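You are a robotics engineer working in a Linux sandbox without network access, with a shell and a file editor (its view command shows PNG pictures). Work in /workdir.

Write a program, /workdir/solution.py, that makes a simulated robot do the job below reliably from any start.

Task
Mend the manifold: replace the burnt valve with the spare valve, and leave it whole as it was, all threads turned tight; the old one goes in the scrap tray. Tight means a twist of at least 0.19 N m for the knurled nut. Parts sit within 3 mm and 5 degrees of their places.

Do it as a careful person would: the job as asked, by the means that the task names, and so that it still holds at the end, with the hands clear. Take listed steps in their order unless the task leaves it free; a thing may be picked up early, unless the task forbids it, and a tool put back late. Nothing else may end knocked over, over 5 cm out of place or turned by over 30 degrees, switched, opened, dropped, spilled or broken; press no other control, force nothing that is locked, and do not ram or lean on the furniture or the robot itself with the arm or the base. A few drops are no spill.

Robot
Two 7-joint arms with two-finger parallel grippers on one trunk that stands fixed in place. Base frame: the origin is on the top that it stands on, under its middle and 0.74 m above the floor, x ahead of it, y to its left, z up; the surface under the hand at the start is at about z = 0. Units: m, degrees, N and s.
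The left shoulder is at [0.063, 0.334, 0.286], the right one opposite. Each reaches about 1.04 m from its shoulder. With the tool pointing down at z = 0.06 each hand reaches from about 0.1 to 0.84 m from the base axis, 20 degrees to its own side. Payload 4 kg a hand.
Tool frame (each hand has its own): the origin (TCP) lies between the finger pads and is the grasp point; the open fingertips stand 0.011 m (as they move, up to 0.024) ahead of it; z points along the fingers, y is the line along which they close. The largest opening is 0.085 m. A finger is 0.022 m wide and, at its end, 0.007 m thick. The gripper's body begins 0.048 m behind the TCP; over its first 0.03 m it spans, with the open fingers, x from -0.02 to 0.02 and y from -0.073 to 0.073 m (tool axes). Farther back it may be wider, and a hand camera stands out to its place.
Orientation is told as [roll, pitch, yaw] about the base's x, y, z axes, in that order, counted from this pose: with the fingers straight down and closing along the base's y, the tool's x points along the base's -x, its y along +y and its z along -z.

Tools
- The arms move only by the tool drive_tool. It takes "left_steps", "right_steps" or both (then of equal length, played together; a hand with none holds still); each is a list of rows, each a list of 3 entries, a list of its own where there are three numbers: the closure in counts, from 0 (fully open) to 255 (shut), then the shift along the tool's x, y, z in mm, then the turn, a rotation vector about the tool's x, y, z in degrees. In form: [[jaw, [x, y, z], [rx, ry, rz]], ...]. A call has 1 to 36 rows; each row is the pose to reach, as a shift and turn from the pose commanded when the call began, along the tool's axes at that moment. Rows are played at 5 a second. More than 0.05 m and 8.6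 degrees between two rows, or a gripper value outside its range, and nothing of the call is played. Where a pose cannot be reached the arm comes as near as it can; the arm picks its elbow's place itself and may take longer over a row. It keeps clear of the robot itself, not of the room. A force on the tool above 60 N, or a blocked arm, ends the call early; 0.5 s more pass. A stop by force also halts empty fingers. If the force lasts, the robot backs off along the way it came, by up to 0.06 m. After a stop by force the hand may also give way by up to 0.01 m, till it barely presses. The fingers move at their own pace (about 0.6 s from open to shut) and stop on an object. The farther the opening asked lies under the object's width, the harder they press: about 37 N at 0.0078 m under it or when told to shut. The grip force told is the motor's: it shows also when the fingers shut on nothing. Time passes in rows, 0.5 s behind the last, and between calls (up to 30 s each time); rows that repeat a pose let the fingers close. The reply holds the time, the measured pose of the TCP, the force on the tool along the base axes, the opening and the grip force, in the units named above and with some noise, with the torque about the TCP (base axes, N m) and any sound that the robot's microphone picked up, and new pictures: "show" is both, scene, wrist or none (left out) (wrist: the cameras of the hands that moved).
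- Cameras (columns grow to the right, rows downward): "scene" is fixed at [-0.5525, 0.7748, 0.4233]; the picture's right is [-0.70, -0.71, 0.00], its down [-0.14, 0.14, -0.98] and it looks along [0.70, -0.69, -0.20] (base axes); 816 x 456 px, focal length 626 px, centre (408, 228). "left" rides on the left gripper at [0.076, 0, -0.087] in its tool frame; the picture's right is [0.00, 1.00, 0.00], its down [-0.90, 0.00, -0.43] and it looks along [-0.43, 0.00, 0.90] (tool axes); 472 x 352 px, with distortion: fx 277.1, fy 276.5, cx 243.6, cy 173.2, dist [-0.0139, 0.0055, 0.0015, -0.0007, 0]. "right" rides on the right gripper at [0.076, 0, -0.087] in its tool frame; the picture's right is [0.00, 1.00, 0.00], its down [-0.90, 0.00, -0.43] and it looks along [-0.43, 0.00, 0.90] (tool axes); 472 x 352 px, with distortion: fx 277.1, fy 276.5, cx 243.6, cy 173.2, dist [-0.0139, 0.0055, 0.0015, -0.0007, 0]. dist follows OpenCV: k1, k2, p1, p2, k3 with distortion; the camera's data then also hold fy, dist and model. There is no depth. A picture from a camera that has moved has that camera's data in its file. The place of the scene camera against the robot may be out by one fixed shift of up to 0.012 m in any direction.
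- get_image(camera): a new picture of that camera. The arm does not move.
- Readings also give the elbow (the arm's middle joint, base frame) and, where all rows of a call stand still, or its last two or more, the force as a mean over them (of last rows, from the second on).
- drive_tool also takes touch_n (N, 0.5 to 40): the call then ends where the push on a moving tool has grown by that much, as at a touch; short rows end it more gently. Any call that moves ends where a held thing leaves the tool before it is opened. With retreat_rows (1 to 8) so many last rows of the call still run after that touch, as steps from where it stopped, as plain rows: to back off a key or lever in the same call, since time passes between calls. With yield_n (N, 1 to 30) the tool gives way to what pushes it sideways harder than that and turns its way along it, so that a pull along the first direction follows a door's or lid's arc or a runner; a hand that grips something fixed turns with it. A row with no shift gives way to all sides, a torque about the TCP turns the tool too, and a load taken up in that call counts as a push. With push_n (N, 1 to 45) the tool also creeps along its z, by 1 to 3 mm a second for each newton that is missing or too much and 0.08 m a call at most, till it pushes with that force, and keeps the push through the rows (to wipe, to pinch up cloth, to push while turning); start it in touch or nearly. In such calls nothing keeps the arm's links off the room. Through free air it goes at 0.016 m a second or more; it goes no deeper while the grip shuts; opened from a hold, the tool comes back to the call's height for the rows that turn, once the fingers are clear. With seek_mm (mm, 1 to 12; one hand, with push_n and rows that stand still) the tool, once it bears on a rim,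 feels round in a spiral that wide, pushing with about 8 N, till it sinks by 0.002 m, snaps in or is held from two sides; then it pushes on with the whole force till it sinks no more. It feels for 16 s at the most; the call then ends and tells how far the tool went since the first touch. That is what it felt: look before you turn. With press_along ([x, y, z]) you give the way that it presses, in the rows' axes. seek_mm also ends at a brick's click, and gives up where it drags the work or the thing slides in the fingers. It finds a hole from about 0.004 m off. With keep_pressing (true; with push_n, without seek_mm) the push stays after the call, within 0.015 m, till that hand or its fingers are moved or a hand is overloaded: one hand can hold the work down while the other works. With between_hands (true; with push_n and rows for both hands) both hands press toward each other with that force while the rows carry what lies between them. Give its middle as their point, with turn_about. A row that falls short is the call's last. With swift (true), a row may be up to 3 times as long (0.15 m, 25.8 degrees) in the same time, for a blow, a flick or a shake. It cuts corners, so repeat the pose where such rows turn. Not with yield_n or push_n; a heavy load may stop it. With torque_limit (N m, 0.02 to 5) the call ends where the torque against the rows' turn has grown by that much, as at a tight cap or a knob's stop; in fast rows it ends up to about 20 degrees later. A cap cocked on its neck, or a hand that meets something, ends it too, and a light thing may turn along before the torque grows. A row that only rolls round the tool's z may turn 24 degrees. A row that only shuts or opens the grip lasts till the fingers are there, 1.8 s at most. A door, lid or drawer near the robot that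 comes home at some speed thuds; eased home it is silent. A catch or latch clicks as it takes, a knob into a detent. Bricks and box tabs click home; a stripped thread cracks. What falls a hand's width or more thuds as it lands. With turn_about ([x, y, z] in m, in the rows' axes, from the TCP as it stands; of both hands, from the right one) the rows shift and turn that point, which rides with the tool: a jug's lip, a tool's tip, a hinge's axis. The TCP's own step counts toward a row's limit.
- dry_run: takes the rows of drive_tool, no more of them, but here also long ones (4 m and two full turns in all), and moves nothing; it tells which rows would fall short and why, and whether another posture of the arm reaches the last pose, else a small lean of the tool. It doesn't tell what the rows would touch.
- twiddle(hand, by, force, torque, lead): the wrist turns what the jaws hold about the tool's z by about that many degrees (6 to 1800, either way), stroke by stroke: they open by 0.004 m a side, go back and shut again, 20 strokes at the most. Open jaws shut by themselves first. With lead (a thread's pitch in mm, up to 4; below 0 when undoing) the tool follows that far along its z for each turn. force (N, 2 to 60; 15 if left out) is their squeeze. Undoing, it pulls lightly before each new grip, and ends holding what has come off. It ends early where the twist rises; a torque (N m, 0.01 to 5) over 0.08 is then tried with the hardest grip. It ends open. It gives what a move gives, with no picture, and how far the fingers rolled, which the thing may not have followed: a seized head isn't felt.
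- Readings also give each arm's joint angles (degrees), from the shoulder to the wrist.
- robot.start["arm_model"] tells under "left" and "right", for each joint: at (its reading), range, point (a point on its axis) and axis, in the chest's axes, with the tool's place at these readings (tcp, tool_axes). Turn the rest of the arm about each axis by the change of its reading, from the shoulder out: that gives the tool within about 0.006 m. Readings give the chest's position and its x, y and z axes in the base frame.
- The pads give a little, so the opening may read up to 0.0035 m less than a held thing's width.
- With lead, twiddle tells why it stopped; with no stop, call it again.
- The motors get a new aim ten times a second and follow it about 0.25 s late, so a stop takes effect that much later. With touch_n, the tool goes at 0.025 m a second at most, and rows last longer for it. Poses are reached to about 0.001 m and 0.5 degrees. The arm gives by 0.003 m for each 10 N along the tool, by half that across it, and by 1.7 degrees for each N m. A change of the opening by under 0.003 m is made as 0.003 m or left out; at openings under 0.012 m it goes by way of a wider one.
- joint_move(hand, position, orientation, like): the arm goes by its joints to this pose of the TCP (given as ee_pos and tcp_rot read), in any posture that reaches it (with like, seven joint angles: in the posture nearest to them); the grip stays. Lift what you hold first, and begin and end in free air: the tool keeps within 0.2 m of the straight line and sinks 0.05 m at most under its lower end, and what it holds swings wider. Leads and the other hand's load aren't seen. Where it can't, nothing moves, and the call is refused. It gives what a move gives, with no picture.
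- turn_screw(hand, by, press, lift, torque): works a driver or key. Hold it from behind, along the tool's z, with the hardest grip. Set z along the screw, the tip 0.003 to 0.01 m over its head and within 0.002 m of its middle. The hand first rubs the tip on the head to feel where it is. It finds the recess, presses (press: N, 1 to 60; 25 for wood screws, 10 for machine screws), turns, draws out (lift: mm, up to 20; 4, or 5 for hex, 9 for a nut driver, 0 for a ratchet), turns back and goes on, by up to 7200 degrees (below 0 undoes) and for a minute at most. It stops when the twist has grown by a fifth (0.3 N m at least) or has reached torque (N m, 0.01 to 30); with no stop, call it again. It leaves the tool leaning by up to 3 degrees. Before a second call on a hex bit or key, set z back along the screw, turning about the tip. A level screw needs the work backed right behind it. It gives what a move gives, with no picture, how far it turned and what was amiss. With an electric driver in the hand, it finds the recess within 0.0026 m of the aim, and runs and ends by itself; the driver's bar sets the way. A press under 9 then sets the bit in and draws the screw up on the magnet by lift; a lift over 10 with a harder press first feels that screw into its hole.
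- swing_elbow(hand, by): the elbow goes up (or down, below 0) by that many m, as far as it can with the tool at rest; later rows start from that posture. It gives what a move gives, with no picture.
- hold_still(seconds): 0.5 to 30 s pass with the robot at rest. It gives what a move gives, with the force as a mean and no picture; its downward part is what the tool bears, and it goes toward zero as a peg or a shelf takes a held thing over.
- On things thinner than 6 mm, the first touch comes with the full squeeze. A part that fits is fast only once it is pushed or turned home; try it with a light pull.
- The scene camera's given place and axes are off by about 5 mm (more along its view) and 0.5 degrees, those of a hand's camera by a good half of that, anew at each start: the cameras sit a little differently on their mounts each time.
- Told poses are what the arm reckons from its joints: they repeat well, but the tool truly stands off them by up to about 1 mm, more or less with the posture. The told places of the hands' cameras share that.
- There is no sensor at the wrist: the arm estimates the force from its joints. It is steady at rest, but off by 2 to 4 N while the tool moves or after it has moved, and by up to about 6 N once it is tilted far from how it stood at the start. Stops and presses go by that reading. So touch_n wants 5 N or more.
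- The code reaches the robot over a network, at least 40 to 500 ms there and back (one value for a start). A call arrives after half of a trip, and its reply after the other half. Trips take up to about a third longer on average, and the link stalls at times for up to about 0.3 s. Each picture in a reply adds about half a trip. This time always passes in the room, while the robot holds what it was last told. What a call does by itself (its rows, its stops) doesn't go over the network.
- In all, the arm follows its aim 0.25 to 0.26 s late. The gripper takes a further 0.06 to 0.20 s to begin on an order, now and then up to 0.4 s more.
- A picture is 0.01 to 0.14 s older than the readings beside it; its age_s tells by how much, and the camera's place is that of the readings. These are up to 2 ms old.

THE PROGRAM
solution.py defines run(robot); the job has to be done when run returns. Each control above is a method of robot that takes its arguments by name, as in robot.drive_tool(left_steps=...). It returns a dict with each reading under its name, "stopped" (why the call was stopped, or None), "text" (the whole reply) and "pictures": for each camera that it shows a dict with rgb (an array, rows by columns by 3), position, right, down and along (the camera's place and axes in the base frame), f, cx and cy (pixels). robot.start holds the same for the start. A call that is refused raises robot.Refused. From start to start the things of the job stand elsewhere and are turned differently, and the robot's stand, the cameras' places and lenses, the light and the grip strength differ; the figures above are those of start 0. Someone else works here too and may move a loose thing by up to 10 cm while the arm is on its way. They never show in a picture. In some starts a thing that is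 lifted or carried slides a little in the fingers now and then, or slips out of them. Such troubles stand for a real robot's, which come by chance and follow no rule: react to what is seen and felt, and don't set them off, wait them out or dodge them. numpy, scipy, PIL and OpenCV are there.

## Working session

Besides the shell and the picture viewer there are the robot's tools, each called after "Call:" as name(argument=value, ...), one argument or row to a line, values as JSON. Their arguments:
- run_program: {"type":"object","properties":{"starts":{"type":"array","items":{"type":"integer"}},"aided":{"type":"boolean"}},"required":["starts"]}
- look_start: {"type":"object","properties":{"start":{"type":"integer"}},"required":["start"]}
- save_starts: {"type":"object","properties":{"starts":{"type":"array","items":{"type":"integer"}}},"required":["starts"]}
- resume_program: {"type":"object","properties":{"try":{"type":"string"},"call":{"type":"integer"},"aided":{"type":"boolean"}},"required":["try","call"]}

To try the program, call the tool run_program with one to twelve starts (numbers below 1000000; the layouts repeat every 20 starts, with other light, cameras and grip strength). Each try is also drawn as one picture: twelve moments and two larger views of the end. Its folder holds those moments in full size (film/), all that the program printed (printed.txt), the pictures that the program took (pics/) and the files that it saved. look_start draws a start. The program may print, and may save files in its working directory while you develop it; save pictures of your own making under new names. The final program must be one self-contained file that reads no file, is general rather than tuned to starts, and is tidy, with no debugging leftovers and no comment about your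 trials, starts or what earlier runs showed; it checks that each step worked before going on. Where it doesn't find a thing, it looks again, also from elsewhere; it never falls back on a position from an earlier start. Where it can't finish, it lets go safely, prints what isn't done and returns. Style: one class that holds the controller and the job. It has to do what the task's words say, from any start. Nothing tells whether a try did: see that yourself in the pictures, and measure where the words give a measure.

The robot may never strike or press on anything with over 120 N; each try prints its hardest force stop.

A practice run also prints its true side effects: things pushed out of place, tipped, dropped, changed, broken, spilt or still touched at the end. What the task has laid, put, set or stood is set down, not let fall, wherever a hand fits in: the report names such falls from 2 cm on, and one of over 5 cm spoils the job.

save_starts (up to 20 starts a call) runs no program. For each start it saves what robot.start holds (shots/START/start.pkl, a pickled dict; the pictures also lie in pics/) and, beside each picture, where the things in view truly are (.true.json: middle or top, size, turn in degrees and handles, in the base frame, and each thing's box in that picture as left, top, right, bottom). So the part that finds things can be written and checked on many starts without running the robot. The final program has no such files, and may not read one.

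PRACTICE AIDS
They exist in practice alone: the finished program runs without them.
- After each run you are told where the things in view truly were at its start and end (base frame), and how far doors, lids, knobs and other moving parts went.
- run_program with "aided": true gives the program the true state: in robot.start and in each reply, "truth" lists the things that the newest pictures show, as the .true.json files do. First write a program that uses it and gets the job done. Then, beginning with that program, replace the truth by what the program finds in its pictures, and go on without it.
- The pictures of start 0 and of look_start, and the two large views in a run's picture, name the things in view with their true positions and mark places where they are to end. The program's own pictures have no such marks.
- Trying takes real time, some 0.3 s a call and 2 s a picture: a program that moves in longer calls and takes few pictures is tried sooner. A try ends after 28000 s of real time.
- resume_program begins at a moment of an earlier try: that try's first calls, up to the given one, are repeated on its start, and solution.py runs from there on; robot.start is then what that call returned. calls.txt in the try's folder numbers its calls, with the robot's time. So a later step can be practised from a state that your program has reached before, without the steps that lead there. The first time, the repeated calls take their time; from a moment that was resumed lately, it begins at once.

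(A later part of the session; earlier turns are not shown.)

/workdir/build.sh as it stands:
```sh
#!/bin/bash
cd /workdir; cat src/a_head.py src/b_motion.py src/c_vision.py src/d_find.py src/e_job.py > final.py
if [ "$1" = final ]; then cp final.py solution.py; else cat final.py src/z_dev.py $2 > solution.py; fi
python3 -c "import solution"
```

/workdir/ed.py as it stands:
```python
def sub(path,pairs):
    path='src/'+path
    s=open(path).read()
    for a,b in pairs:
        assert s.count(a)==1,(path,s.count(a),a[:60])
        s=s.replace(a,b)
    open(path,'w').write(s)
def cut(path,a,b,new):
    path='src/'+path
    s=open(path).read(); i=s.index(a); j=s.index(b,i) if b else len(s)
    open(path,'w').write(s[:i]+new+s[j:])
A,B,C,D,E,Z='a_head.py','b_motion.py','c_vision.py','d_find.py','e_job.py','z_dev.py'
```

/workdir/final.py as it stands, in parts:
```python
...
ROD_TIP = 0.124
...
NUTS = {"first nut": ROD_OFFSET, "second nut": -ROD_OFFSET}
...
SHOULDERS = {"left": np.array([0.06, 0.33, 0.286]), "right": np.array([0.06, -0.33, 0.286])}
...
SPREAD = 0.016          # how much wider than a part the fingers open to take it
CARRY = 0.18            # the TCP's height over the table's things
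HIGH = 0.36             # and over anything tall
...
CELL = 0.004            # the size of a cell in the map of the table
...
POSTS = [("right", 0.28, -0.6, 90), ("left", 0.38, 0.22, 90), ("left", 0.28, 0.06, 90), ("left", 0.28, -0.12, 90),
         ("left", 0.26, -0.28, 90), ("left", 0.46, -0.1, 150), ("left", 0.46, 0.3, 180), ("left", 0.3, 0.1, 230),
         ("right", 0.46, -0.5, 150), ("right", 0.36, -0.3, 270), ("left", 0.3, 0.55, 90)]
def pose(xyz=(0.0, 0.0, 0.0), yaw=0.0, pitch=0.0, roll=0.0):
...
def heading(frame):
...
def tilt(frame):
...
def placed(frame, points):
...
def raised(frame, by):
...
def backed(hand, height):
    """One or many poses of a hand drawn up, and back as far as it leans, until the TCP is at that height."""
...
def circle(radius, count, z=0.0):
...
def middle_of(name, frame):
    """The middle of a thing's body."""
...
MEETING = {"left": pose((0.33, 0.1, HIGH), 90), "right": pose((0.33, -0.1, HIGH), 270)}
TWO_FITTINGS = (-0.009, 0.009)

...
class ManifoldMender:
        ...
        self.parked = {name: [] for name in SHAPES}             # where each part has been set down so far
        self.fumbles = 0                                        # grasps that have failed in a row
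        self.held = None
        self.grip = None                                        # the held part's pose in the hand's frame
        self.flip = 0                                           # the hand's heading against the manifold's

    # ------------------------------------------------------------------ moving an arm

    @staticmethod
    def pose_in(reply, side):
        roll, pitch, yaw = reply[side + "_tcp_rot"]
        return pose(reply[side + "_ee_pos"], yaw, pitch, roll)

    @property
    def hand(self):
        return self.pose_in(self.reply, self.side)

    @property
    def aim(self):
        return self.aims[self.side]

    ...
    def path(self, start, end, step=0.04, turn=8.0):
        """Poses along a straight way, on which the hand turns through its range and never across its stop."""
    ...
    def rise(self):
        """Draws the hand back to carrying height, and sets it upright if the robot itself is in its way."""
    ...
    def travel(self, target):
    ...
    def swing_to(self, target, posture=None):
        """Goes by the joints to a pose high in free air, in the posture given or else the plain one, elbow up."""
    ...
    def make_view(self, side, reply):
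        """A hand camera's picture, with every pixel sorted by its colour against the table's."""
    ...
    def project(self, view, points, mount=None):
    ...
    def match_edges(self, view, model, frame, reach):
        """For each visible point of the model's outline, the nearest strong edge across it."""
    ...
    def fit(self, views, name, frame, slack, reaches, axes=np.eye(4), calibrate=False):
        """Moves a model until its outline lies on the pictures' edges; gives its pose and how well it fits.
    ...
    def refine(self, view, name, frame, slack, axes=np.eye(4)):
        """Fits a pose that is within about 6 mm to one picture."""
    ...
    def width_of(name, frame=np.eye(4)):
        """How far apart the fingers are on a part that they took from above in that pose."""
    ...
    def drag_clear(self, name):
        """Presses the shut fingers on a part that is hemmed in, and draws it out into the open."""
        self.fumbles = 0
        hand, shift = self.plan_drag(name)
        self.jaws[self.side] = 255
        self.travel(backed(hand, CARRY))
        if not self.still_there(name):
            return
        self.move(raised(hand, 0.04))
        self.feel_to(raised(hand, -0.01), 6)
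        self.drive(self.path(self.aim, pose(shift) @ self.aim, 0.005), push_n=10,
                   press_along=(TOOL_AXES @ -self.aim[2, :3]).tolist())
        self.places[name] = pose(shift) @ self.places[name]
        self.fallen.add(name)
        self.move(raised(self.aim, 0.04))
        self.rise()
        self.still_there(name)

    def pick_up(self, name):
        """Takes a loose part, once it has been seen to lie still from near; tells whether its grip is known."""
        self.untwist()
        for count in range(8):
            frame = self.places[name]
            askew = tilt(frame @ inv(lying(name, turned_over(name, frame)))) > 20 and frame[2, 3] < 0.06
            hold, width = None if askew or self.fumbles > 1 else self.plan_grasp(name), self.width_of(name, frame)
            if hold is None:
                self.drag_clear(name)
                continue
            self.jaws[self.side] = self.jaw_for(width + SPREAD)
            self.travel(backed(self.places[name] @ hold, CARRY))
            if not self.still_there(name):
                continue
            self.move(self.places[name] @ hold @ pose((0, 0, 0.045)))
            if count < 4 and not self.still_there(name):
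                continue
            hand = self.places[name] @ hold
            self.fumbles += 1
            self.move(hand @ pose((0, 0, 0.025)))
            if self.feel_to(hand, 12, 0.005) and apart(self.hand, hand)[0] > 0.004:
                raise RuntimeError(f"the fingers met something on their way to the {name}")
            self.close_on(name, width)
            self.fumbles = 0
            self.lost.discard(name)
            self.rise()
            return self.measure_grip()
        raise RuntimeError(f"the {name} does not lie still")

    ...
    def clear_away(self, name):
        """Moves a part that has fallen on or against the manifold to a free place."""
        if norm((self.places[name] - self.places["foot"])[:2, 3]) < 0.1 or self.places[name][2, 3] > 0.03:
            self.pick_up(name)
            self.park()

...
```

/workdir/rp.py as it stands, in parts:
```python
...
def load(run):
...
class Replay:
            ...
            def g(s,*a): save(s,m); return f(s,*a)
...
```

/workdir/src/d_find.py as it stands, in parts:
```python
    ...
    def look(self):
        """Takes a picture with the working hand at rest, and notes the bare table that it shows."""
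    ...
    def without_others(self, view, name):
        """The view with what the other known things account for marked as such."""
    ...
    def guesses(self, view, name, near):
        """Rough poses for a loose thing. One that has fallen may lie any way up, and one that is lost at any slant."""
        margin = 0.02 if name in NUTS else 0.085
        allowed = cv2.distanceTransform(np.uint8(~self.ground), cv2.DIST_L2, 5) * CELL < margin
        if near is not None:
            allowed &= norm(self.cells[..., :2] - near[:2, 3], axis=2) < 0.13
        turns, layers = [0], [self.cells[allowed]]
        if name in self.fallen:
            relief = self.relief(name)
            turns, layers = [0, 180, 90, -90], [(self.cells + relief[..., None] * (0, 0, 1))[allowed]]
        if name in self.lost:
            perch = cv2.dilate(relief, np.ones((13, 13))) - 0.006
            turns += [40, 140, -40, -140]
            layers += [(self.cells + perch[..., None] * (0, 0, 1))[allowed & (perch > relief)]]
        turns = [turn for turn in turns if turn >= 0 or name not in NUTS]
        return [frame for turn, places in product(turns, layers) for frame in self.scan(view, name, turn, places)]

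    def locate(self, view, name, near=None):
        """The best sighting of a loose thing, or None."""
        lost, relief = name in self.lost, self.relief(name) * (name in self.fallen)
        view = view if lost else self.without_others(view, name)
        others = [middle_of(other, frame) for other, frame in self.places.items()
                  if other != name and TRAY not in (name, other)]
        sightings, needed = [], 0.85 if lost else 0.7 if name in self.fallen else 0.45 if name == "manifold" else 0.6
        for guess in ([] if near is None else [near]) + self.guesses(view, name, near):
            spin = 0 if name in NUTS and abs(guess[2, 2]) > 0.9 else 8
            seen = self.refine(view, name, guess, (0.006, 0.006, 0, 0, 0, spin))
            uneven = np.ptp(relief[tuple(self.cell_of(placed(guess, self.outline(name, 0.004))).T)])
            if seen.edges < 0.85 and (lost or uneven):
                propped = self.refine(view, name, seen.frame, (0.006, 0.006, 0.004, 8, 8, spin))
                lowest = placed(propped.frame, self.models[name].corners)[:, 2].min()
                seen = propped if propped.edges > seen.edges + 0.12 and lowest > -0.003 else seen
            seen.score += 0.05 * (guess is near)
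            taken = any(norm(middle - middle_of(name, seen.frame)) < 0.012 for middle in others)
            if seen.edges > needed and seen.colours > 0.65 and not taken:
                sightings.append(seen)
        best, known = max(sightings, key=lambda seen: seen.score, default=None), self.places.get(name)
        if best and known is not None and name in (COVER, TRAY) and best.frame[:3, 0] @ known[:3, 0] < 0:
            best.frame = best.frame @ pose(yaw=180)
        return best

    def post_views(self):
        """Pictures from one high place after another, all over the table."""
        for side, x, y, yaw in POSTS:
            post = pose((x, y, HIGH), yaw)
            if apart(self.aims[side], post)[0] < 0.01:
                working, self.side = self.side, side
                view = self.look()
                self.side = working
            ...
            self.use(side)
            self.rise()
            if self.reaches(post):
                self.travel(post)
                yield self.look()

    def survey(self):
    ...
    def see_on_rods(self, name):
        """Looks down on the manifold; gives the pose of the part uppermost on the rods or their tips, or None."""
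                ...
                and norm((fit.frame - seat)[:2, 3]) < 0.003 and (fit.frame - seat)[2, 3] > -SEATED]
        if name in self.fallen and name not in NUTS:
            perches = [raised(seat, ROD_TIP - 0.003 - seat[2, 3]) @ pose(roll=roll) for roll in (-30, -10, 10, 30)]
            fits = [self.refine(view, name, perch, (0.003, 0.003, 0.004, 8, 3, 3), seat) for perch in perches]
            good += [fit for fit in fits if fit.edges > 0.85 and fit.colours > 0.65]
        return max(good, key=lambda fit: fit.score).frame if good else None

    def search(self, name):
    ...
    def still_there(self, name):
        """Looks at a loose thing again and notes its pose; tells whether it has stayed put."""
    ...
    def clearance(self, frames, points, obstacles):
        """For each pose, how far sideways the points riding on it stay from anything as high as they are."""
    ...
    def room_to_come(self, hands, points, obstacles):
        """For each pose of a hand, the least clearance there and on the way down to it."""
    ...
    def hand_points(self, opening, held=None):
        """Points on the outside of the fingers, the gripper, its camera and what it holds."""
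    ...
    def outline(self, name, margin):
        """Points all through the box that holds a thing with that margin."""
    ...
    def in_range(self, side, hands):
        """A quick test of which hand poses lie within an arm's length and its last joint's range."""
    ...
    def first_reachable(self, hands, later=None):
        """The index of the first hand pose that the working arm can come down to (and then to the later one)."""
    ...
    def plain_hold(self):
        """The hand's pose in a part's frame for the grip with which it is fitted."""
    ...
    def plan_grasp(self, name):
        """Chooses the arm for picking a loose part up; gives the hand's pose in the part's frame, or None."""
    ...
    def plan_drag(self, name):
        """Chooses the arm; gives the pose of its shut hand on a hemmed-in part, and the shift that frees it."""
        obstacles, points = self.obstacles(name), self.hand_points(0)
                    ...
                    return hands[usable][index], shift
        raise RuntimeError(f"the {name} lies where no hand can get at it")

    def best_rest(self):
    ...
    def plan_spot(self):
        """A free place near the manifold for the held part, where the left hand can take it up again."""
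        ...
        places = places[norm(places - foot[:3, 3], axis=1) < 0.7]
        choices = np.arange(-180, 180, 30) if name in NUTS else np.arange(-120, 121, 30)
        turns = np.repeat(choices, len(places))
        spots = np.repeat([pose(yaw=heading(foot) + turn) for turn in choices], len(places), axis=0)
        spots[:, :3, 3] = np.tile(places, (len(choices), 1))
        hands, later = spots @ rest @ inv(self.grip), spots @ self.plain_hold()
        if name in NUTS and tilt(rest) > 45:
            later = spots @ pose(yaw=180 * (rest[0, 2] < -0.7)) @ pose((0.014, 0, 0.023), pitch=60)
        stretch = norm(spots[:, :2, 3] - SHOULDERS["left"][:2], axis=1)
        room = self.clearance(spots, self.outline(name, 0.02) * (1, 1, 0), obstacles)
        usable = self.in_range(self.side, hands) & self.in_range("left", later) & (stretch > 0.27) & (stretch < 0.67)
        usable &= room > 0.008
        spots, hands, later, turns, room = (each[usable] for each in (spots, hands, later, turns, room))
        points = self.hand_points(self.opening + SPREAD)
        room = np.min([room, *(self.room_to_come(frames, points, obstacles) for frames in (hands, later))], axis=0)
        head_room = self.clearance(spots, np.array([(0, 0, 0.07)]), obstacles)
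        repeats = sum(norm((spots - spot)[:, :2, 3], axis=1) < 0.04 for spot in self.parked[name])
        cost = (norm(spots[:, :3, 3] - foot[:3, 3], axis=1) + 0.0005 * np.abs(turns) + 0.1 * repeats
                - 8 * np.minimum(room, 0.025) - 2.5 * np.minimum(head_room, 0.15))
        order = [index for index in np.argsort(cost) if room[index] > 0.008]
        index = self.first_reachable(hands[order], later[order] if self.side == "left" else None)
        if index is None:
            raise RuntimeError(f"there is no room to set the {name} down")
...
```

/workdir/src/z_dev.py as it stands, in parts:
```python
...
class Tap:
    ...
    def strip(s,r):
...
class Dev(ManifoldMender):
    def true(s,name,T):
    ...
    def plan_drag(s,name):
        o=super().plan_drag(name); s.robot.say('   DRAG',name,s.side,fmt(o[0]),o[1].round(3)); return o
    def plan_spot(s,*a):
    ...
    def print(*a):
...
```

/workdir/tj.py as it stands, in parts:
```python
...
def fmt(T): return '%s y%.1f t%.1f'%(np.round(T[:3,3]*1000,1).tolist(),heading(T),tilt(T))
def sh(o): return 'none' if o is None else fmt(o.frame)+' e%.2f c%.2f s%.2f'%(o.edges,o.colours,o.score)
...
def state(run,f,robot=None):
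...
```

View /workdir/v/g.png

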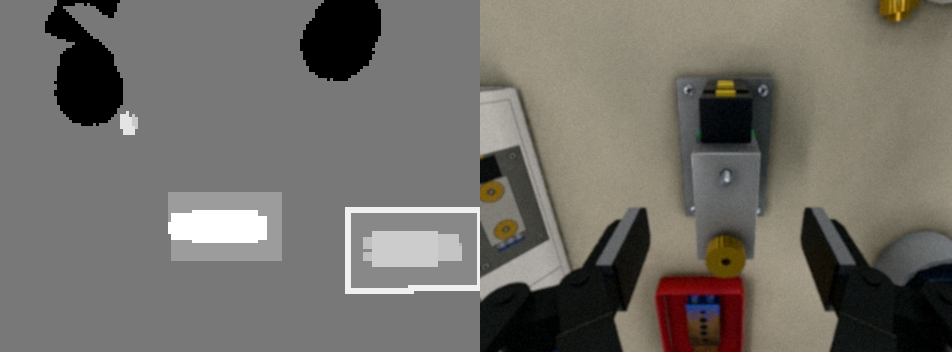

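```bash
cd /workdir && python3 - <<'EOF'
import json,glob
for s in (0,3,7,12):
    seen={}
    for f in glob.glob(f'shots/{s}/pics/*.true.json')+glob.glob(f'shots/{s}/*.true.json'):
        d=json.load(open(f)); d=d if isinstance(d,list) else d.get('things',d)
        for t in d: seen[t['name']]=(t.get('centre') or t.get('top'),t.get('size'))
    print(s,{k:v for k,v in seen.items() if v[1] and max(v[1])>0.15})
EOF
grep -n "rest_pose" src/*.py
```

```text
0 {'valve leaflet': ([0.561, 0.025, 0.133], [0.42, 0.193, 0.265]), 'scrap tray': ([0.27, 0.1, 0.015], [0.18, 0.11, 0.03])}
3 {'scrap tray': ([0.22, 0.2, 0.015], [0.18, 0.11, 0.03]), 'valve leaflet': ([0.473, 0.071, 0.133], [0.42, 0.193, 0.265])}
7 {'scrap tray': ([0.27, 0.2, 0.015], [0.18, 0.11, 0.03]), 'valve leaflet': ([0.575, -0.088, 0.133], [0.42, 0.193, 0.265])}
12 {'scrap tray': ([0.27, 0.1, 0.015], [0.18, 0.11, 0.03]), 'valve leaflet': ([0.573, 0.031, 0.133], [0.42, 0.193, 0.265])}
src/b_motion.py:180:    def rest_pose(side):
src/b_motion.py:187:        rest = self.rest_pose(self.side)
src/b_motion.py:214:            self.swing_to(self.rest_pose(self.side))
src/b_motion.py:224:        for target in (self.aloft(self.aim), self.rest_pose(self.side), self.rest_pose(self.side)):
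src/e_job.py:110:            self.swing_to(self.rest_pose(self.side))
```

```bash
cd /workdir && cp -r src old/src029 && cat > e5.py <<'EOF'
exec(open('ed.py').read())
sub(A,[('''TWO_FITTINGS =''','''REST = {"left": pose((0.28, 0.6, HIGH), 270), "right": pose((0.28, -0.6, HIGH), 90)}
TWO_FITTINGS =''')])
sub(B,[('''    @staticmethod
    def rest_pose(side):
        return next(pose((x, y, HIGH), yaw) for owner, x, y, yaw in POSTS if owner == side)

''',''),
('rest = self.rest_pose(self.side)','rest = REST[self.side]'),
('''            self.swing_to(self.rest_pose(self.side))''','''            self.swing_to(REST[self.side])'''),
('self.rest_pose(self.side), self.rest_pose(self.side)):','REST[self.side], REST[self.side]):')])
sub(E,[('self.swing_to(self.rest_pose(self.side))','self.swing_to(REST[self.side])'),
('''        """Presses the shut fingers on a part that is hemmed in, and draws it out into the open."""
        self.fumbles = 0
        hand, shift = self.plan_drag(name)
        self.jaws[self.side] = 255
        self.travel(backed(hand, CARRY))
        if not self.still_there(name):
            return
''','''        """Presses the shut fingers on a part and draws it out into the open; tells whether there was a way to."""
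        self.fumbles = 0
        hand, shift = self.plan_drag(name)
        if hand is None:
            return False
        self.jaws[self.side] = 255
        self.travel(backed(hand, CARRY))
        if not self.still_there(name):
            return True
'''),
('''        self.rise()
        self.still_there(name)

    def pick_up''','''        self.rise()
        self.still_there(name)
        return True

    def pick_up'''),
('''            hold, width = None if askew or self.fumbles > 1 else self.plan_grasp(name), self.width_of(name, frame)
            if hold is None:
                self.drag_clear(name)
                continue
''','''            if (askew or self.fumbles > 1) and self.drag_clear(name):
                continue
            hold, width = self.plan_grasp(name), self.width_of(name, frame)
            if hold is None:
                if self.drag_clear(name):
                    continue
                raise RuntimeError(f"the {name} lies where no hand can get at it")
'''),
('''        if norm((self.places[name] - self.places["foot"])[:2, 3]) < 0.1 or self.places[name][2, 3] > 0.03:
''','''        corners = placed(inv(self.places["foot"]) @ self.places[name], self.models[name].corners)
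        if (np.abs(corners[corners[:, 2] > 0.04, :2]) < 0.08).all(axis=1).any():
'''),
('"""Moves a part that has fallen on or against the manifold to a free place."""','"""Moves a fallen part to a free place if it stands in the hand\'s way at the stack."""')])
sub(D,[('''        raise RuntimeError(f"the {name} lies where no hand can get at it")
''','''        return None, None
'''),
('''gives the pose of its shut hand on a hemmed-in part, and the shift that frees it."""''','''gives the pose of its shut hand on a hemmed-in part and the shift that frees it, if any."""'''),
('''        view = view if lost else self.without_others(view, name)
''','''        perched = near is not None and near[2, 3] > 0.06
        view = view if lost or perched else self.without_others(view, name)
'''),
('if seen.edges < 0.85 and (lost or uneven):','if seen.edges < 0.85 and (lost or uneven):'),
('''        if name in self.fallen and name not in NUTS:
            perches = [raised(seat, ROD_TIP - 0.003 - seat[2, 3]) @ pose(roll=roll) for roll in (-30, -10, 10, 30)]
            fits = [self.refine(view, name, perch, (0.003, 0.003, 0.004, 8, 3, 3), seat) for perch in perches]
            good += [fit for fit in fits if fit.edges > 0.85 and fit.colours > 0.65]
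        return max(good, key=lambda fit: fit.score).frame if good else None
''','''        if name in self.fallen:
            slack = (0.003, 0.003, 0.004, 8, *((8, 0) if name in NUTS else (5, 4)))
            fits = [self.refine(view, name, perch, slack, perch) for perch in self.perches(name)]
            good += [fit for fit in fits if fit.edges > 0.85 and fit.colours > 0.65]
        return max(good, key=lambda fit: fit.score).frame if good else None

    def perches(self, name):
        """Rough poses of a part that has caught aslant on the rod tips: on both, or swung about one of them."""
        seat = self.seats[name]
        tips = raised(seat, ROD_TIP - 0.004 - seat[2, 3])
        if name in NUTS:
            return [tips @ pose(yaw=yaw, pitch=25) for yaw in range(0, 360, 60)]
        swung = [tips @ pose((x, 0, 0), yaw, roll=roll) @ pose((-x, 0, 0))
                 for x, yaw, roll in product(NUTS.values(), (-16, 16), (-15, 15))]
        return swung + [tips @ pose(roll=roll) for roll in (-30, -10, 10, 30)]
''')])
cut(D,'''        choices = np.arange(-180, 180, 30) if name''','''        index = self.first_reachable(hands[order]''','''        choices = np.arange(-180, 180, 30)
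        turns = np.repeat(choices, len(places))
        spots = np.repeat([pose(yaw=heading(foot) + turn) for turn in choices], len(places), axis=0)
        spots[:, :3, 3] = np.tile(places, (len(choices), 1))
        hands, later = spots @ rest @ inv(self.grip), spots @ self.plain_hold()
        if name in NUTS and tilt(rest) > 45:
            later = spots @ pose(yaw=180 * (rest[0, 2] < -0.7)) @ pose((0.014, 0, 0.023), pitch=60)
        stretch = norm(spots[:, :2, 3] - SHOULDERS["left"][:2], axis=1)
        gaps = self.clearance(spots, self.outline(name, 0.006) * (1, 1, 0), obstacles)
        usable = self.in_range(self.side, hands) & self.in_range("left", later) & (stretch > 0.27) & (stretch < 0.67)
        usable &= gaps > CELL
        spots, hands, later, turns, gaps = (each[usable] for each in (spots, hands, later, turns, gaps))
        points = self.hand_points(self.opening + SPREAD)
        hand_room = np.minimum(*(self.room_to_come(frames, points, obstacles) for frames in (hands, later)))
        room = np.minimum(hand_room, gaps - 0.014)
        head_room = self.clearance(spots, np.array([(0, 0, 0.07)]), obstacles)
        repeats = sum(norm((spots - spot)[:, :2, 3], axis=1) < 0.04 for spot in self.parked[name])
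        cost = (norm(spots[:, :3, 3] - foot[:3, 3], axis=1) + 0.0005 * np.abs(turns) + 0.1 * repeats
                + (room <= 0.008) - 8 * np.minimum(room, 0.025) - 2.5 * np.minimum(head_room, 0.15))
        order = [index for index in np.argsort(cost) if hand_room[index] > 0.002]
''')
sub(Z,[("fmt(o[0]),o[1].round(3)); return o","*(['none'] if o[0] is None else [fmt(o[0]),o[1].round(3)])); return o")])
EOF
python3 e5.py && ./build.sh && cat > t5.py <<'EOF'
exec(open('tj.py').read())
import time,re
from rp import load
def spot(run,f):
    self=state(run,f); got=[]
    def fr(h,l=None): got.append(len(h)); return 0 if len(h) else None
    self.first_reachable=fr; t=time.time()
    o=self.plan_spot(); print(run,f,self.held,got,fmt(o),round(time.time()-t,1))
spot('029_start126','299_plan_spot'); spot('029_start147','287_plan_spot')
for f in sorted(glob.glob('states/029_start143/*plan_spot.pkl'),key=lambda f:int(os.path.basename(f).split('_')[0]))[:8]: spot('029_start143',os.path.basename(f)[:-4])
print([l.split('SPOT')[1].strip() for l in open('runs/029_start143/log.txt') if 'SPOT' in l][:8])
# perched
for run,name,lo in (('029_start143','end cover',380),('029_start141','second nut',60),('029_start124','grey valve',270),('029_start147','end cover',100),('029_start147','feed plate',190)):
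    L=load(run)
    fs=sorted(int(os.path.basename(f).split('_')[0]) for f in glob.glob(f'states/{run}/*see_on_rods.pkl'))
    k=0
    for n in fs:
        if n<lo: continue
        self=state(run,f'{n}_see_on_rods')
        if name not in self.fallen: continue
        i=next(i for i in range(n+1,len(L)) if isinstance(L[i][2],dict) and L[i][2]['pictures'])
        self.travel=lambda *a:None; self.reply=L[i][2]; self.look=lambda:self.make_view('left',L[i][2])
        t=time.time(); o=self.see_on_rods(name)
        tr=[(t_['centre'],t_['yaw'],t_['tilt']) for t_ in L[i][2]['truth'] if t_['name']==('knurled nut' if name in NUTS else name)]
        print(run,n,name,None if o is None else (fmt(o),middle_of(name,o).round(4)),tr,round(time.time()-t,1))
        if o is not None:
            self.places[name]=o; print('   again',sh(self.locate(self.look(),name,o)))
        k+=1
        if k==2: break
EOF
python3 t5.py
```

```text
029_start126 299_plan_spot spare valve [28] [412.0, 254.0, 0.0] y-120.6 t0.0 1.0
029_start147 287_plan_spot spare valve [472] [396.0, 238.0, 0.0] y90.8 t0.0 0.6
029_start143 54_plan_spot first nut [2646] [60.0, -146.0, 0.0] y90.3 t0.0 1.0
029_start143 70_plan_spot first nut [2774] [188.0, -242.0, 0.0] y90.3 t0.0 0.9
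029_start143 101_plan_spot second nut [2490] [60.0, -162.0, 0.0] y120.3 t0.0 1.1
029_start143 117_plan_spot end cover [1806] [300.0, -50.0, 0.0] y90.3 t0.0 0.7
029_start143 134_plan_spot grey valve [1404] [396.0, -242.0, 0.0] y90.3 t0.0 1.0
029_start143 150_plan_spot feed plate [1432] [140.0, -194.0, 0.0] y-149.7 t0.0 0.7
029_start143 175_plan_spot feed plate [1422] [140.0, -194.0, 0.0] y-149.7 t0.0 0.7
029_start143 269_plan_spot spare valve [501] [284.0, -226.0, 0.0] y60.3 t0.0 1.2
['first nut [60.0, -146.0, 0.0] y90.3 t0.0', 'first nut [188.0, -242.0, 0.0] y90.3 t0.0', 'second nut [60.0, -162.0, 0.0] y120.3 t0.0', 'end cover [300.0, -50.0, 0.0] y90.3 t0.0', 'grey valve [396.0, -242.0, 0.0] y90.3 t0.0', 'feed plate [316.0, 430.0, 0.0] y90.3 t0.0', 'feed plate [108.0, -210.0, 0.0] y-149.7 t0.0', 'spare valve [252.0, -306.0, 0.0] y-149.7 t0.0']
029_start143 414 end cover None [([0.199, -0.048, 0.125], -73.0, 15)] 1.7
029_start141 77 second nut ('[240.2, -77.2, 119.6] y-148.9 t27.0', array([ 0.2361, -0.0806,  0.13  ])) [([0.237, -0.08, 0.128], -77.0, 28)] 0.6
   again [240.2, -77.2, 119.6] y-148.5 t27.0 e1.00 c1.00 s1.55
029_start141 96 second nut ('[240.2, -77.1, 119.2] y-148.7 t27.6', array([ 0.236 , -0.0806,  0.1297])) [([0.364, -0.227, 0.009], 134.0, 0), ([0.237, -0.08, 0.128], -77.0, 28)] 0.8
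   again [240.2, -77.2, 119.2] y-149.4 t27.6 e1.00 c1.00 s1.55
029_start124 274 grey valve ('[243.0, -50.4, 119.8] y84.9 t14.0', array([ 0.2416, -0.052 ,  0.1285])) [([0.24, -0.061, 0.037], -90.0, 0), ([0.24, -0.062, 0.126], -93.0, 15)] 2.8
   again [243.0, -50.4, 119.8] y84.9 t14.0 e0.94 c0.97 s1.66
029_start124 279 grey valve ('[242.8, -50.4, 119.8] y84.7 t14.2', array([ 0.2414, -0.052 ,  0.1285])) [([0.24, -0.061, 0.037], -90.0, 0), ([0.24, -0.062, 0.126], -93.0, 15)] 3.8
   again [242.8, -50.4, 119.8] y84.8 t14.2 e0.94 c0.98 s1.66
029_start147 132 end cover ('[232.5, -50.0, 118.2] y106.0 t15.4', array([ 0.2314, -0.0518,  0.1257])) [([0.231, -0.052, 0.125], -73.0, 15)] 2.4
   again [232.6, -50.0, 118.2] y106.0 t15.4 e0.93 c1.00 s1.67
029_start147 155 end cover None [([0.364, -0.051, 0.008], -89.0, 0)] 2.0
029_start147 197 feed plate ('[231.9, -50.1, 117.3] y107.0 t15.6', array([ 0.2306, -0.0521,  0.1259])) [([0.229, -0.047, 0.127], -72.0, 15)] 3.0
   again [231.9, -50.1, 117.3] y107.0 t15.6 e1.00 c0.95 s1.74
029_start147 219 feed plate None [([0.14, 0.019, 0.009], -90.0, 0)] 2.2
```

```bash
cd /workdir && cat > t5.py <<'EOF'
exec(open('tj.py').read())
from rp import load
run,name='029_start143','end cover'
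L=load(run); ims=[]
print(sorted(int(os.path.basename(f).split('_')[0]) for f in glob.glob(f'states/{run}/*see_on_rods.pkl'))[-6:])
for n in (414,):
    self=state(run,f'{n}_see_on_rods')
    i=next(i for i in range(n+1,len(L)) if isinstance(L[i][2],dict) and L[i][2]['pictures'])
    w=self.make_view('left',L[i][2]); seat=self.seats[name]
    print(i,fmt(seat),fmt(w.hand),[t for t in L[i][2]['truth'] if t['name']==name])
    fits=[self.refine(w,name,p,(0.003,0.003,0.004,8,5,4),p) for p in self.perches(name)]
    for f in fits: print(fmt(inv(seat)@f.frame),'%.2f %.2f'%(f.edges,f.colours))
    im=w.lens['rgb'][...,::-1].copy(); im=cv2.resize(im,None,fx=2,fy=2,interpolation=cv2.INTER_CUBIC)
    b=max(fits,key=lambda f:f.score)
    for p in self.project(w,placed(b.frame,self.models[name].edges[:,0])): cv2.circle(im,(int(2*p[0]+1),int(2*p[1]+1)),0,(0,0,255))
    ims.append(im[100:704,200:750])
cv2.imwrite('v/g.png',np.hstack(ims))
EOF
python3 t5.py
```

```text
[301, 321, 354, 356, 375, 414]
416 [190.2, -50.0, 96.0] y90.3 t0.0 [190.6, -49.3, 180.5] y90.1 t0.0 [{'name': 'end cover', 'centre': [0.199, -0.048, 0.125], 'size': [0.084, 0.042, 0.016], 'yaw': -73.0, 'tilt': 15, 'foot_top_z': [0.106, 0.144]}]
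[-1.6, 7.7, 24.6] y-18.4 t18.9 0.17 0.57
[-3.6, 1.9, 24.1] y-9.3 t4.6 0.32 0.79
[0.4, -12.9, 23.9] y22.0 t26.1 0.52 0.81
[1.8, -7.4, 22.8] y16.3 t13.4 0.65 0.93
[-1.7, -6.1, 22.9] y-13.2 t15.0 0.28 0.77
[-4.7, -9.1, 28.8] y-13.4 t1.9 0.21 0.69
[-1.3, 6.7, 22.0] y15.0 t16.1 0.16 0.59
[-1.5, 7.7, 21.9] y17.2 t6.9 0.22 0.63
[1.8, -1.2, 19.3] y-1.0 t36.2 0.32 0.76
[-5.7, -2.4, 26.7] y1.0 t13.2 0.39 0.84
[-3.6, -1.5, 24.0] y3.5 t7.7 0.40 0.82
[-3.5, -2.2, 23.2] y2.2 t10.9 0.34 0.81
```

View /workdir/v/g.png

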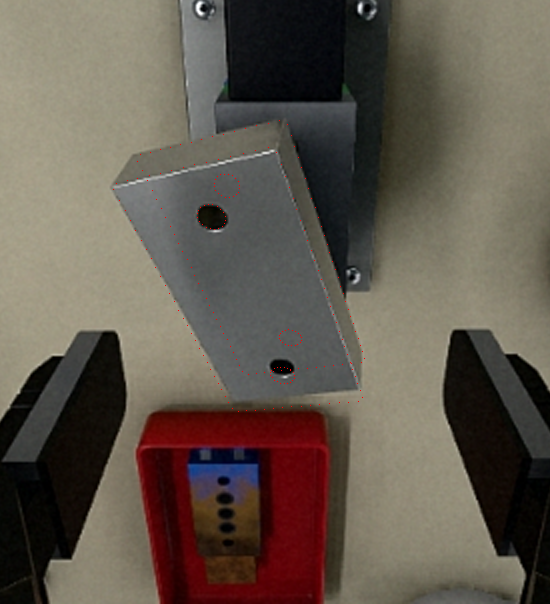

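```bash
cd /workdir && cat >> t5.py <<'EOF'
f=b
for k in range(3):
    f=self.refine(w,name,f.frame,(0.003,0.003,0.004,8,5,4),f.frame); print(fmt(inv(seat)@f.frame),'%.2f %.2f'%(f.edges,f.colours))
f=b
for k in range(3):
    f=self.fit([w],name,f.frame,(0.003,0.003,0.004,8,5,4),(14,14,10,8,6,4,2,2),f.frame); print(fmt(inv(seat)@f.frame),'%.2f %.2f'%(f.edges,f.colours))
m=self.match_edges(w,self.models[name],f.frame,2); print(m.hits,m.misses)
EOF
python3 t5.py | tail -7
```

```text
[0.9, -8.0, 21.1] y15.6 t14.5 0.98 1.00
[0.9, -8.0, 21.1] y15.6 t14.5 0.98 1.00
[0.9, -8.0, 21.1] y15.6 t14.5 0.98 1.00
[0.9, -8.0, 21.1] y15.6 t14.5 0.98 1.00
[0.9, -8.0, 21.1] y15.6 t14.5 0.98 1.00
[0.9, -8.0, 21.1] y15.6 t14.5 0.98 1.00
122 2.0
```

```bash
cd /workdir && cat > e5.py <<'EOF'
exec(open('ed.py').read())
sub(D,[('''            fits = [self.refine(view, name, perch, slack, perch) for perch in self.perches(name)]
''','''            rough = [self.refine(view, name, perch, slack, perch).frame for perch in self.perches(name)]
            fits = [self.refine(view, name, perch, slack, perch) for perch in rough]
''')])
EOF
python3 e5.py && ./build.sh dev x6.py && awk 'length>120' final.py
```

```text
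(no output)
```

Call:
run_program(
  starts=[124,126,129,141,142,143,147,157],
  aided=true,
)

```text
start 124: the program ran to its end; ended at 1741 s after 637 calls; force stops 0; side effects: none; picture: runs/030_start124/film.png
truly, at the start (base frame, m): grey valve middle [0.24, -0.061, 0.037], turned -90.0 degrees; spare valve middle [0.185, -0.271, 0.009], turned 85.0 degrees; feed plate middle [0.24, -0.044, 0.07], turned -90.0 degrees; grey valve middle [0.24, -0.061, 0.087], turned -90.0 degrees; end cover middle [0.24, -0.05, 0.104], turned -90.0 degrees; knurled nut middle [0.24, -0.022, 0.12], turned -90.0 degrees; knurled nut middle [0.24, -0.078, 0.12], turned -90.0 degrees; burnt valve middle [0.24, -0.061, 0.053], turned -90.0 degrees; scrap tray top [0.27, 0.2, 0.004], turned -90.0 degrees; valve leaflet middle [0.55, -0.107, 0.133], turned -90.0 degrees; scrap tray middle [0.27, 0.2, 0.015], turned -90.0 degrees
truly, at the end (base frame, m): grey valve middle [0.24, -0.061, 0.037], turned -90.0 degrees; spare valve middle [0.24, -0.06, 0.053], turned -90.0 degrees; feed plate middle [0.241, -0.044, 0.07], turned -90.0 degrees; grey valve middle [0.24, -0.06, 0.087], turned -90.0 degrees; end cover middle [0.239, -0.05, 0.104], turned -90.0 degrees; knurled nut middle [0.24, -0.022, 0.12], turned -51.0 degrees; knurled nut middle [0.24, -0.078, 0.12], turned -125.0 degrees; burnt valve middle [0.271, 0.2, 0.013], turned 90.0 degrees; scrap tray top [0.27, 0.2, 0.004], turned -90.0 degrees; valve leaflet middle [0.55, -0.107, 0.133], turned -91.0 degrees; scrap tray middle [0.27, 0.2, 0.015], turned -90.0 degrees
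319 grey valve slipped out of the fingers.
501 end cover slipped out of the fingers.
637 The manifold is mended.

start 126: the program ran to its end; ended at 1662 s after 1033 calls; force stops 0; side effects: none; picture: runs/030_start126/film.png
truly, at the start (base frame, m): grey valve middle [0.24, -0.111, 0.037], turned -90.0 degrees; spare valve middle [0.189, -0.26, 0.009], turned 149.0 degrees; feed plate middle [0.24, -0.094, 0.07], turned -90.0 degrees; grey valve middle [0.24, -0.111, 0.087], turned -90.0 degrees; end cover middle [0.24, -0.1, 0.104], turned -90.0 degrees; knurled nut middle [0.24, -0.072, 0.12], turned -90.0 degrees; knurled nut middle [0.24, -0.128, 0.12], turned -90.0 degrees; burnt valve middle [0.24, -0.111, 0.053], turned -90.0 degrees; scrap tray top [0.27, 0.15, 0.004], turned -90.0 degrees; valve leaflet middle [0.505, -0.026, 0.133], turned -73.0 degrees; scrap tray middle [0.27, 0.15, 0.015], turned -90.0 degrees
truly, at the end (base frame, m): grey valve middle [0.239, -0.11, 0.037], turned -90.0 degrees; spare valve middle [0.24, -0.111, 0.054], turned -90.0 degrees; feed plate middle [0.24, -0.095, 0.071], turned -90.0 degrees; grey valve middle [0.24, -0.111, 0.088], turned -90.0 degrees; end cover middle [0.241, -0.101, 0.104], turned -90.0 degrees; knurled nut middle [0.076, -0.153, 0.011], turned 150.0 degrees; knurled nut middle [0.347, -0.273, 0.009], turned 135.0 degrees; burnt valve middle [0.269, 0.148, 0.013], turned -90.0 degrees; scrap tray top [0.27, 0.15, 0.004], turned -90.0 degrees; scrap tray middle [0.27, 0.15, 0.015], turned -90.0 degrees
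400 fingers did not close on the end cover.
564 first nut was not found.
605 first nut does not lie still.
1033 Not done: screwing on the first nut, screwing on the second nut.

start 129: the program ran to its end; ended at 1459 s after 692 calls; force stops 0; side effects: valve nut on the floor; picture: runs/030_start129/film.png
truly, at the start (base frame, m): grey valve middle [0.19, -0.161, 0.037], turned -90.0 degrees; spare valve middle [0.234, -0.307, 0.009], turned -39.0 degrees; feed plate middle [0.19, -0.144, 0.07], turned -90.0 degrees; grey valve middle [0.19, -0.161, 0.087], turned -90.0 degrees; end cover middle [0.19, -0.15, 0.104], turned -90.0 degrees; knurled nut middle [0.19, -0.122, 0.12], turned -90.0 degrees; knurled nut middle [0.19, -0.178, 0.12], turned -90.0 degrees; burnt valve middle [0.19, -0.161, 0.053], turned -90.0 degrees; scrap tray top [0.22, 0.1, 0.004], turned -90.0 degrees; valve leaflet middle [0.55, -0.141, 0.133], turned -96.0 degrees
truly, at the end (base frame, m): grey valve middle [0.19, -0.161, 0.037], turned -90.0 degrees; spare valve middle [0.19, -0.161, 0.053], turned -90.0 degrees; feed plate middle [0.19, -0.145, 0.07], turned -90.0 degrees; grey valve middle [0.19, -0.161, 0.087], turned -90.0 degrees; end cover middle [0.189, -0.151, 0.104], turned -90.0 degrees; knurled nut middle [0.19, -0.122, 0.12], turned 115.0 degrees; burnt valve middle [0.22, 0.098, 0.013], turned -90.0 degrees; scrap tray top [0.22, 0.1, 0.004], turned -90.0 degrees; scrap tray middle [0.22, 0.1, 0.015], turned -90.0 degrees; valve leaflet middle [0.55, -0.141, 0.133], turned -96.0 degrees
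345 second nut lies where no hand can get at it.
461 second nut was not found.
690 second nut does not lie still.
692 Not done: screwing on the second nut.

start 141: the program ran to its end; ended at 1862 s after 1002 calls; force stops 0; side effects: none; picture: runs/030_start141/film.png
truly, at the start (base frame, m): grey valve middle [0.24, -0.06, 0.037], turned -90.0 degrees; spare valve middle [0.233, -0.268, 0.009], turned 7.0 degrees; feed plate middle [0.24, -0.044, 0.07], turned -90.0 degrees; grey valve middle [0.24, -0.061, 0.087], turned -90.0 degrees; end cover middle [0.24, -0.05, 0.104], turned -90.0 degrees; knurled nut middle [0.24, -0.022, 0.12], turned -90.0 degrees; knurled nut middle [0.24, -0.078, 0.12], turned -90.0 degrees; burnt valve middle [0.24, -0.06, 0.053], turned -90.0 degrees; scrap tray top [0.27, 0.2, 0.004], turned -90.0 degrees; scrap tray middle [0.27, 0.2, 0.015], turned -90.0 degrees; valve leaflet middle [0.586, -0.107, 0.133], turned -81.0 degrees
truly, at the end (base frame, m): grey valve middle [0.24, -0.061, 0.037], turned -90.0 degrees; spare valve middle [0.24, -0.061, 0.054], turned -90.0 degrees; feed plate middle [0.24, -0.044, 0.071], turned -90.0 degrees; grey valve middle [0.24, -0.061, 0.088], turned -90.0 degrees; end cover middle [0.24, -0.05, 0.104], turned -90.0 degrees; knurled nut middle [0.151, -0.13, 0.011], turned 175.0 degrees; knurled nut middle [0.381, -0.115, 0.009], turned 134.0 degrees; burnt valve middle [0.268, 0.2, 0.013], turned -90.0 degrees; valve leaflet middle [0.586, -0.107, 0.133], turned -81.0 degrees
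263 hand did not get where it was sent.
503 first nut slipped out of the fingers.
571 first nut does not lie still.
1002 Not done: screwing on the first nut, screwing on the second nut.

start 142: the program ran to its end; ended at 628 s after 315 calls; force stops 0; side effects: none; picture: runs/030_start142/film.png
truly, at the start (base frame, m): grey valve middle [0.24, -0.161, 0.037], turned -90.0 degrees; spare valve middle [0.224, -0.343, 0.009], turned -28.0 degrees; feed plate middle [0.24, -0.144, 0.07], turned -90.0 degrees; grey valve middle [0.24, -0.161, 0.087], turned -90.0 degrees; end cover middle [0.24, -0.15, 0.104], turned -90.0 degrees; knurled nut middle [0.24, -0.122, 0.12], turned -90.0 degrees; knurled nut middle [0.24, -0.178, 0.12], turned -90.0 degrees; burnt valve middle [0.24, -0.161, 0.053], turned -90.0 degrees; valve leaflet middle [0.533, -0.007, 0.133], turned -91.0 degrees
truly, at the end (base frame, m): grey valve middle [0.24, -0.161, 0.037], turned -90.0 degrees; spare valve middle [0.24, -0.161, 0.054], turned -91.0 degrees; feed plate middle [0.042, -0.056, 0.009], turned -138.0 degrees; grey valve middle [0.139, -0.028, 0.009], turned -90.0 degrees; end cover middle [0.348, -0.081, 0.008], turned -90.0 degrees; knurled nut middle [0.108, -0.148, 0.009], turned 164.0 degrees; knurled nut middle [0.346, -0.273, 0.009], turned 125.0 degrees; burnt valve middle [0.272, 0.097, 0.013], turned -90.0 degrees; scrap tray top [0.27, 0.1, 0.004], turned -90.0 degrees; valve leaflet middle [0.533, -0.007, 0.133], turned -91.0 degrees; scrap tray middle [0.27, 0.1, 0.015], turned -90.0 degrees
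144 grey valve slipped out of the fingers.
274 feed plate lies where no hand can get at it.
315 Not done: fitting the feed plate, fitting the grey valve, fitting the

start 143: the program ran to its end; ended at 688 s after 300 calls; force stops 0; side effects: none; picture: runs/030_start143/film.png
truly, at the start (base frame, m): grey valve middle [0.19, -0.061, 0.037], turned -90.0 degrees; spare valve middle [0.288, -0.257, 0.009], turned -108.0 degrees; feed plate middle [0.19, -0.044, 0.07], turned -90.0 degrees; grey valve middle [0.19, -0.061, 0.087], turned -90.0 degrees; end cover middle [0.19, -0.05, 0.104], turned -90.0 degrees; knurled nut middle [0.19, -0.022, 0.12], turned -90.0 degrees; knurled nut middle [0.19, -0.078, 0.12], turned -90.0 degrees; burnt valve middle [0.19, -0.061, 0.053], turned -90.0 degrees; scrap tray top [0.22, 0.2, 0.004], turned -90.0 degrees; valve leaflet middle [0.473, 0.071, 0.133], turned -86.0 degrees; scrap tray middle [0.22, 0.2, 0.015], turned -90.0 degrees
truly, at the end (base frame, m): grey valve middle [0.19, -0.061, 0.037], turned -90.0 degrees; spare valve middle [0.19, -0.061, 0.054], turned -90.0 degrees; feed plate middle [0.255, -0.025, 0.013], turned -88.0 degrees; grey valve middle [0.3, -0.013, 0.009], turned -90.0 degrees; end cover middle [0.189, -0.243, 0.008], turned -90.0 degrees; knurled nut middle [0.173, -0.212, 0.029], turned 67.0 degrees; knurled nut middle [0.059, -0.147, 0.009], turned 16.0 degrees; burnt valve middle [0.228, 0.19, 0.013], turned 90.0 degrees; scrap tray top [0.22, 0.2, 0.004], turned -90.0 degrees; valve leaflet middle [0.473, 0.071, 0.133], turned -86.0 degrees; scrap tray middle [0.22, 0.2, 0.015], turned -90.0 degrees
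249 spare valve slipped out of the fingers.
273 feed plate lies where no hand can get at it.
300 Not done: fitting the feed plate, fitting the grey valve, fitting the

start 147: the program ran to its end; ended at 1746 s after 995 calls; force stops 0; side effects: none; picture: runs/030_start147/film.png
truly, at the start (base frame, m): grey valve middle [0.24, -0.061, 0.037], turned -90.0 degrees; spare valve middle [0.143, -0.213, 0.009], turned 22.0 degrees; feed plate middle [0.24, -0.044, 0.07], turned -90.0 degrees; grey valve middle [0.24, -0.061, 0.087], turned -90.0 degrees; end cover middle [0.24, -0.05, 0.104], turned -90.0 degrees; knurled nut middle [0.24, -0.022, 0.12], turned -90.0 degrees; knurled nut middle [0.24, -0.078, 0.12], turned -90.0 degrees; burnt valve middle [0.24, -0.061, 0.053], turned -90.0 degrees; scrap tray top [0.27, 0.2, 0.004], turned -90.0 degrees; valve leaflet middle [0.575, -0.088, 0.133], turned -85.0 degrees; scrap tray middle [0.27, 0.2, 0.015], turned -90.0 degrees
truly, at the end (base frame, m): grey valve middle [0.24, -0.061, 0.037], turned -90.0 degrees; spare valve middle [0.24, -0.061, 0.053], turned -90.0 degrees; feed plate middle [0.241, -0.045, 0.07], turned -90.0 degrees; grey valve middle [0.241, -0.061, 0.087], turned -90.0 degrees; end cover middle [0.24, -0.051, 0.104], turned -90.0 degrees; knurled nut middle [0.108, -0.128, 0.011], turned 72.0 degrees; burnt valve middle [0.27, 0.199, 0.013], turned -90.0 degrees; scrap tray top [0.27, 0.2, 0.004], turned -90.0 degrees; scrap tray middle [0.27, 0.2, 0.015], turned -90.0 degrees
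394 second nut does not lie still.
995 Not done: screwing on the second nut.

start 157: the program ran to its end; ended at 1088 s after 427 calls; force stops 0; side effects: none; picture: runs/030_start157/film.png
truly, at the start (base frame, m): grey valve middle [0.24, 0.039, 0.037], turned -90.0 degrees; spare valve middle [0.156, -0.162, 0.009], turned -15.0 degrees; feed plate middle [0.24, 0.056, 0.07], turned -90.0 degrees; grey valve middle [0.24, 0.039, 0.087], turned -90.0 degrees; end cover middle [0.24, 0.05, 0.104], turned -90.0 degrees; knurled nut middle [0.24, 0.078, 0.12], turned -90.0 degrees; knurled nut middle [0.24, 0.022, 0.12], turned -90.0 degrees; burnt valve middle [0.24, 0.039, 0.053], turned -90.0 degrees; scrap tray top [0.27, 0.3, 0.004], turned -90.0 degrees; valve leaflet middle [0.589, 0.149, 0.133], turned -103.0 degrees; scrap tray middle [0.27, 0.3, 0.015], turned -90.0 degrees
truly, at the end (base frame, m): grey valve middle [0.24, 0.039, 0.037], turned -90.0 degrees; spare valve middle [0.239, 0.039, 0.053], turned -90.0 degrees; feed plate middle [0.239, 0.055, 0.07], turned -90.0 degrees; grey valve middle [0.24, 0.039, 0.087], turned -90.0 degrees; end cover middle [0.241, 0.049, 0.104], turned -90.0 degrees; knurled nut middle [0.24, 0.078, 0.12], turned 101.0 degrees; knurled nut middle [0.24, 0.022, 0.12], turned 101.0 degrees; burnt valve middle [0.278, 0.29, 0.013], turned 90.0 degrees; scrap tray top [0.27, 0.3, 0.004], turned -90.0 degrees; scrap tray middle [0.27, 0.3, 0.015], turned -90.0 degrees; valve leaflet middle [0.589, 0.149, 0.133], turned -103.0 degrees
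427 The manifold is mended.
```

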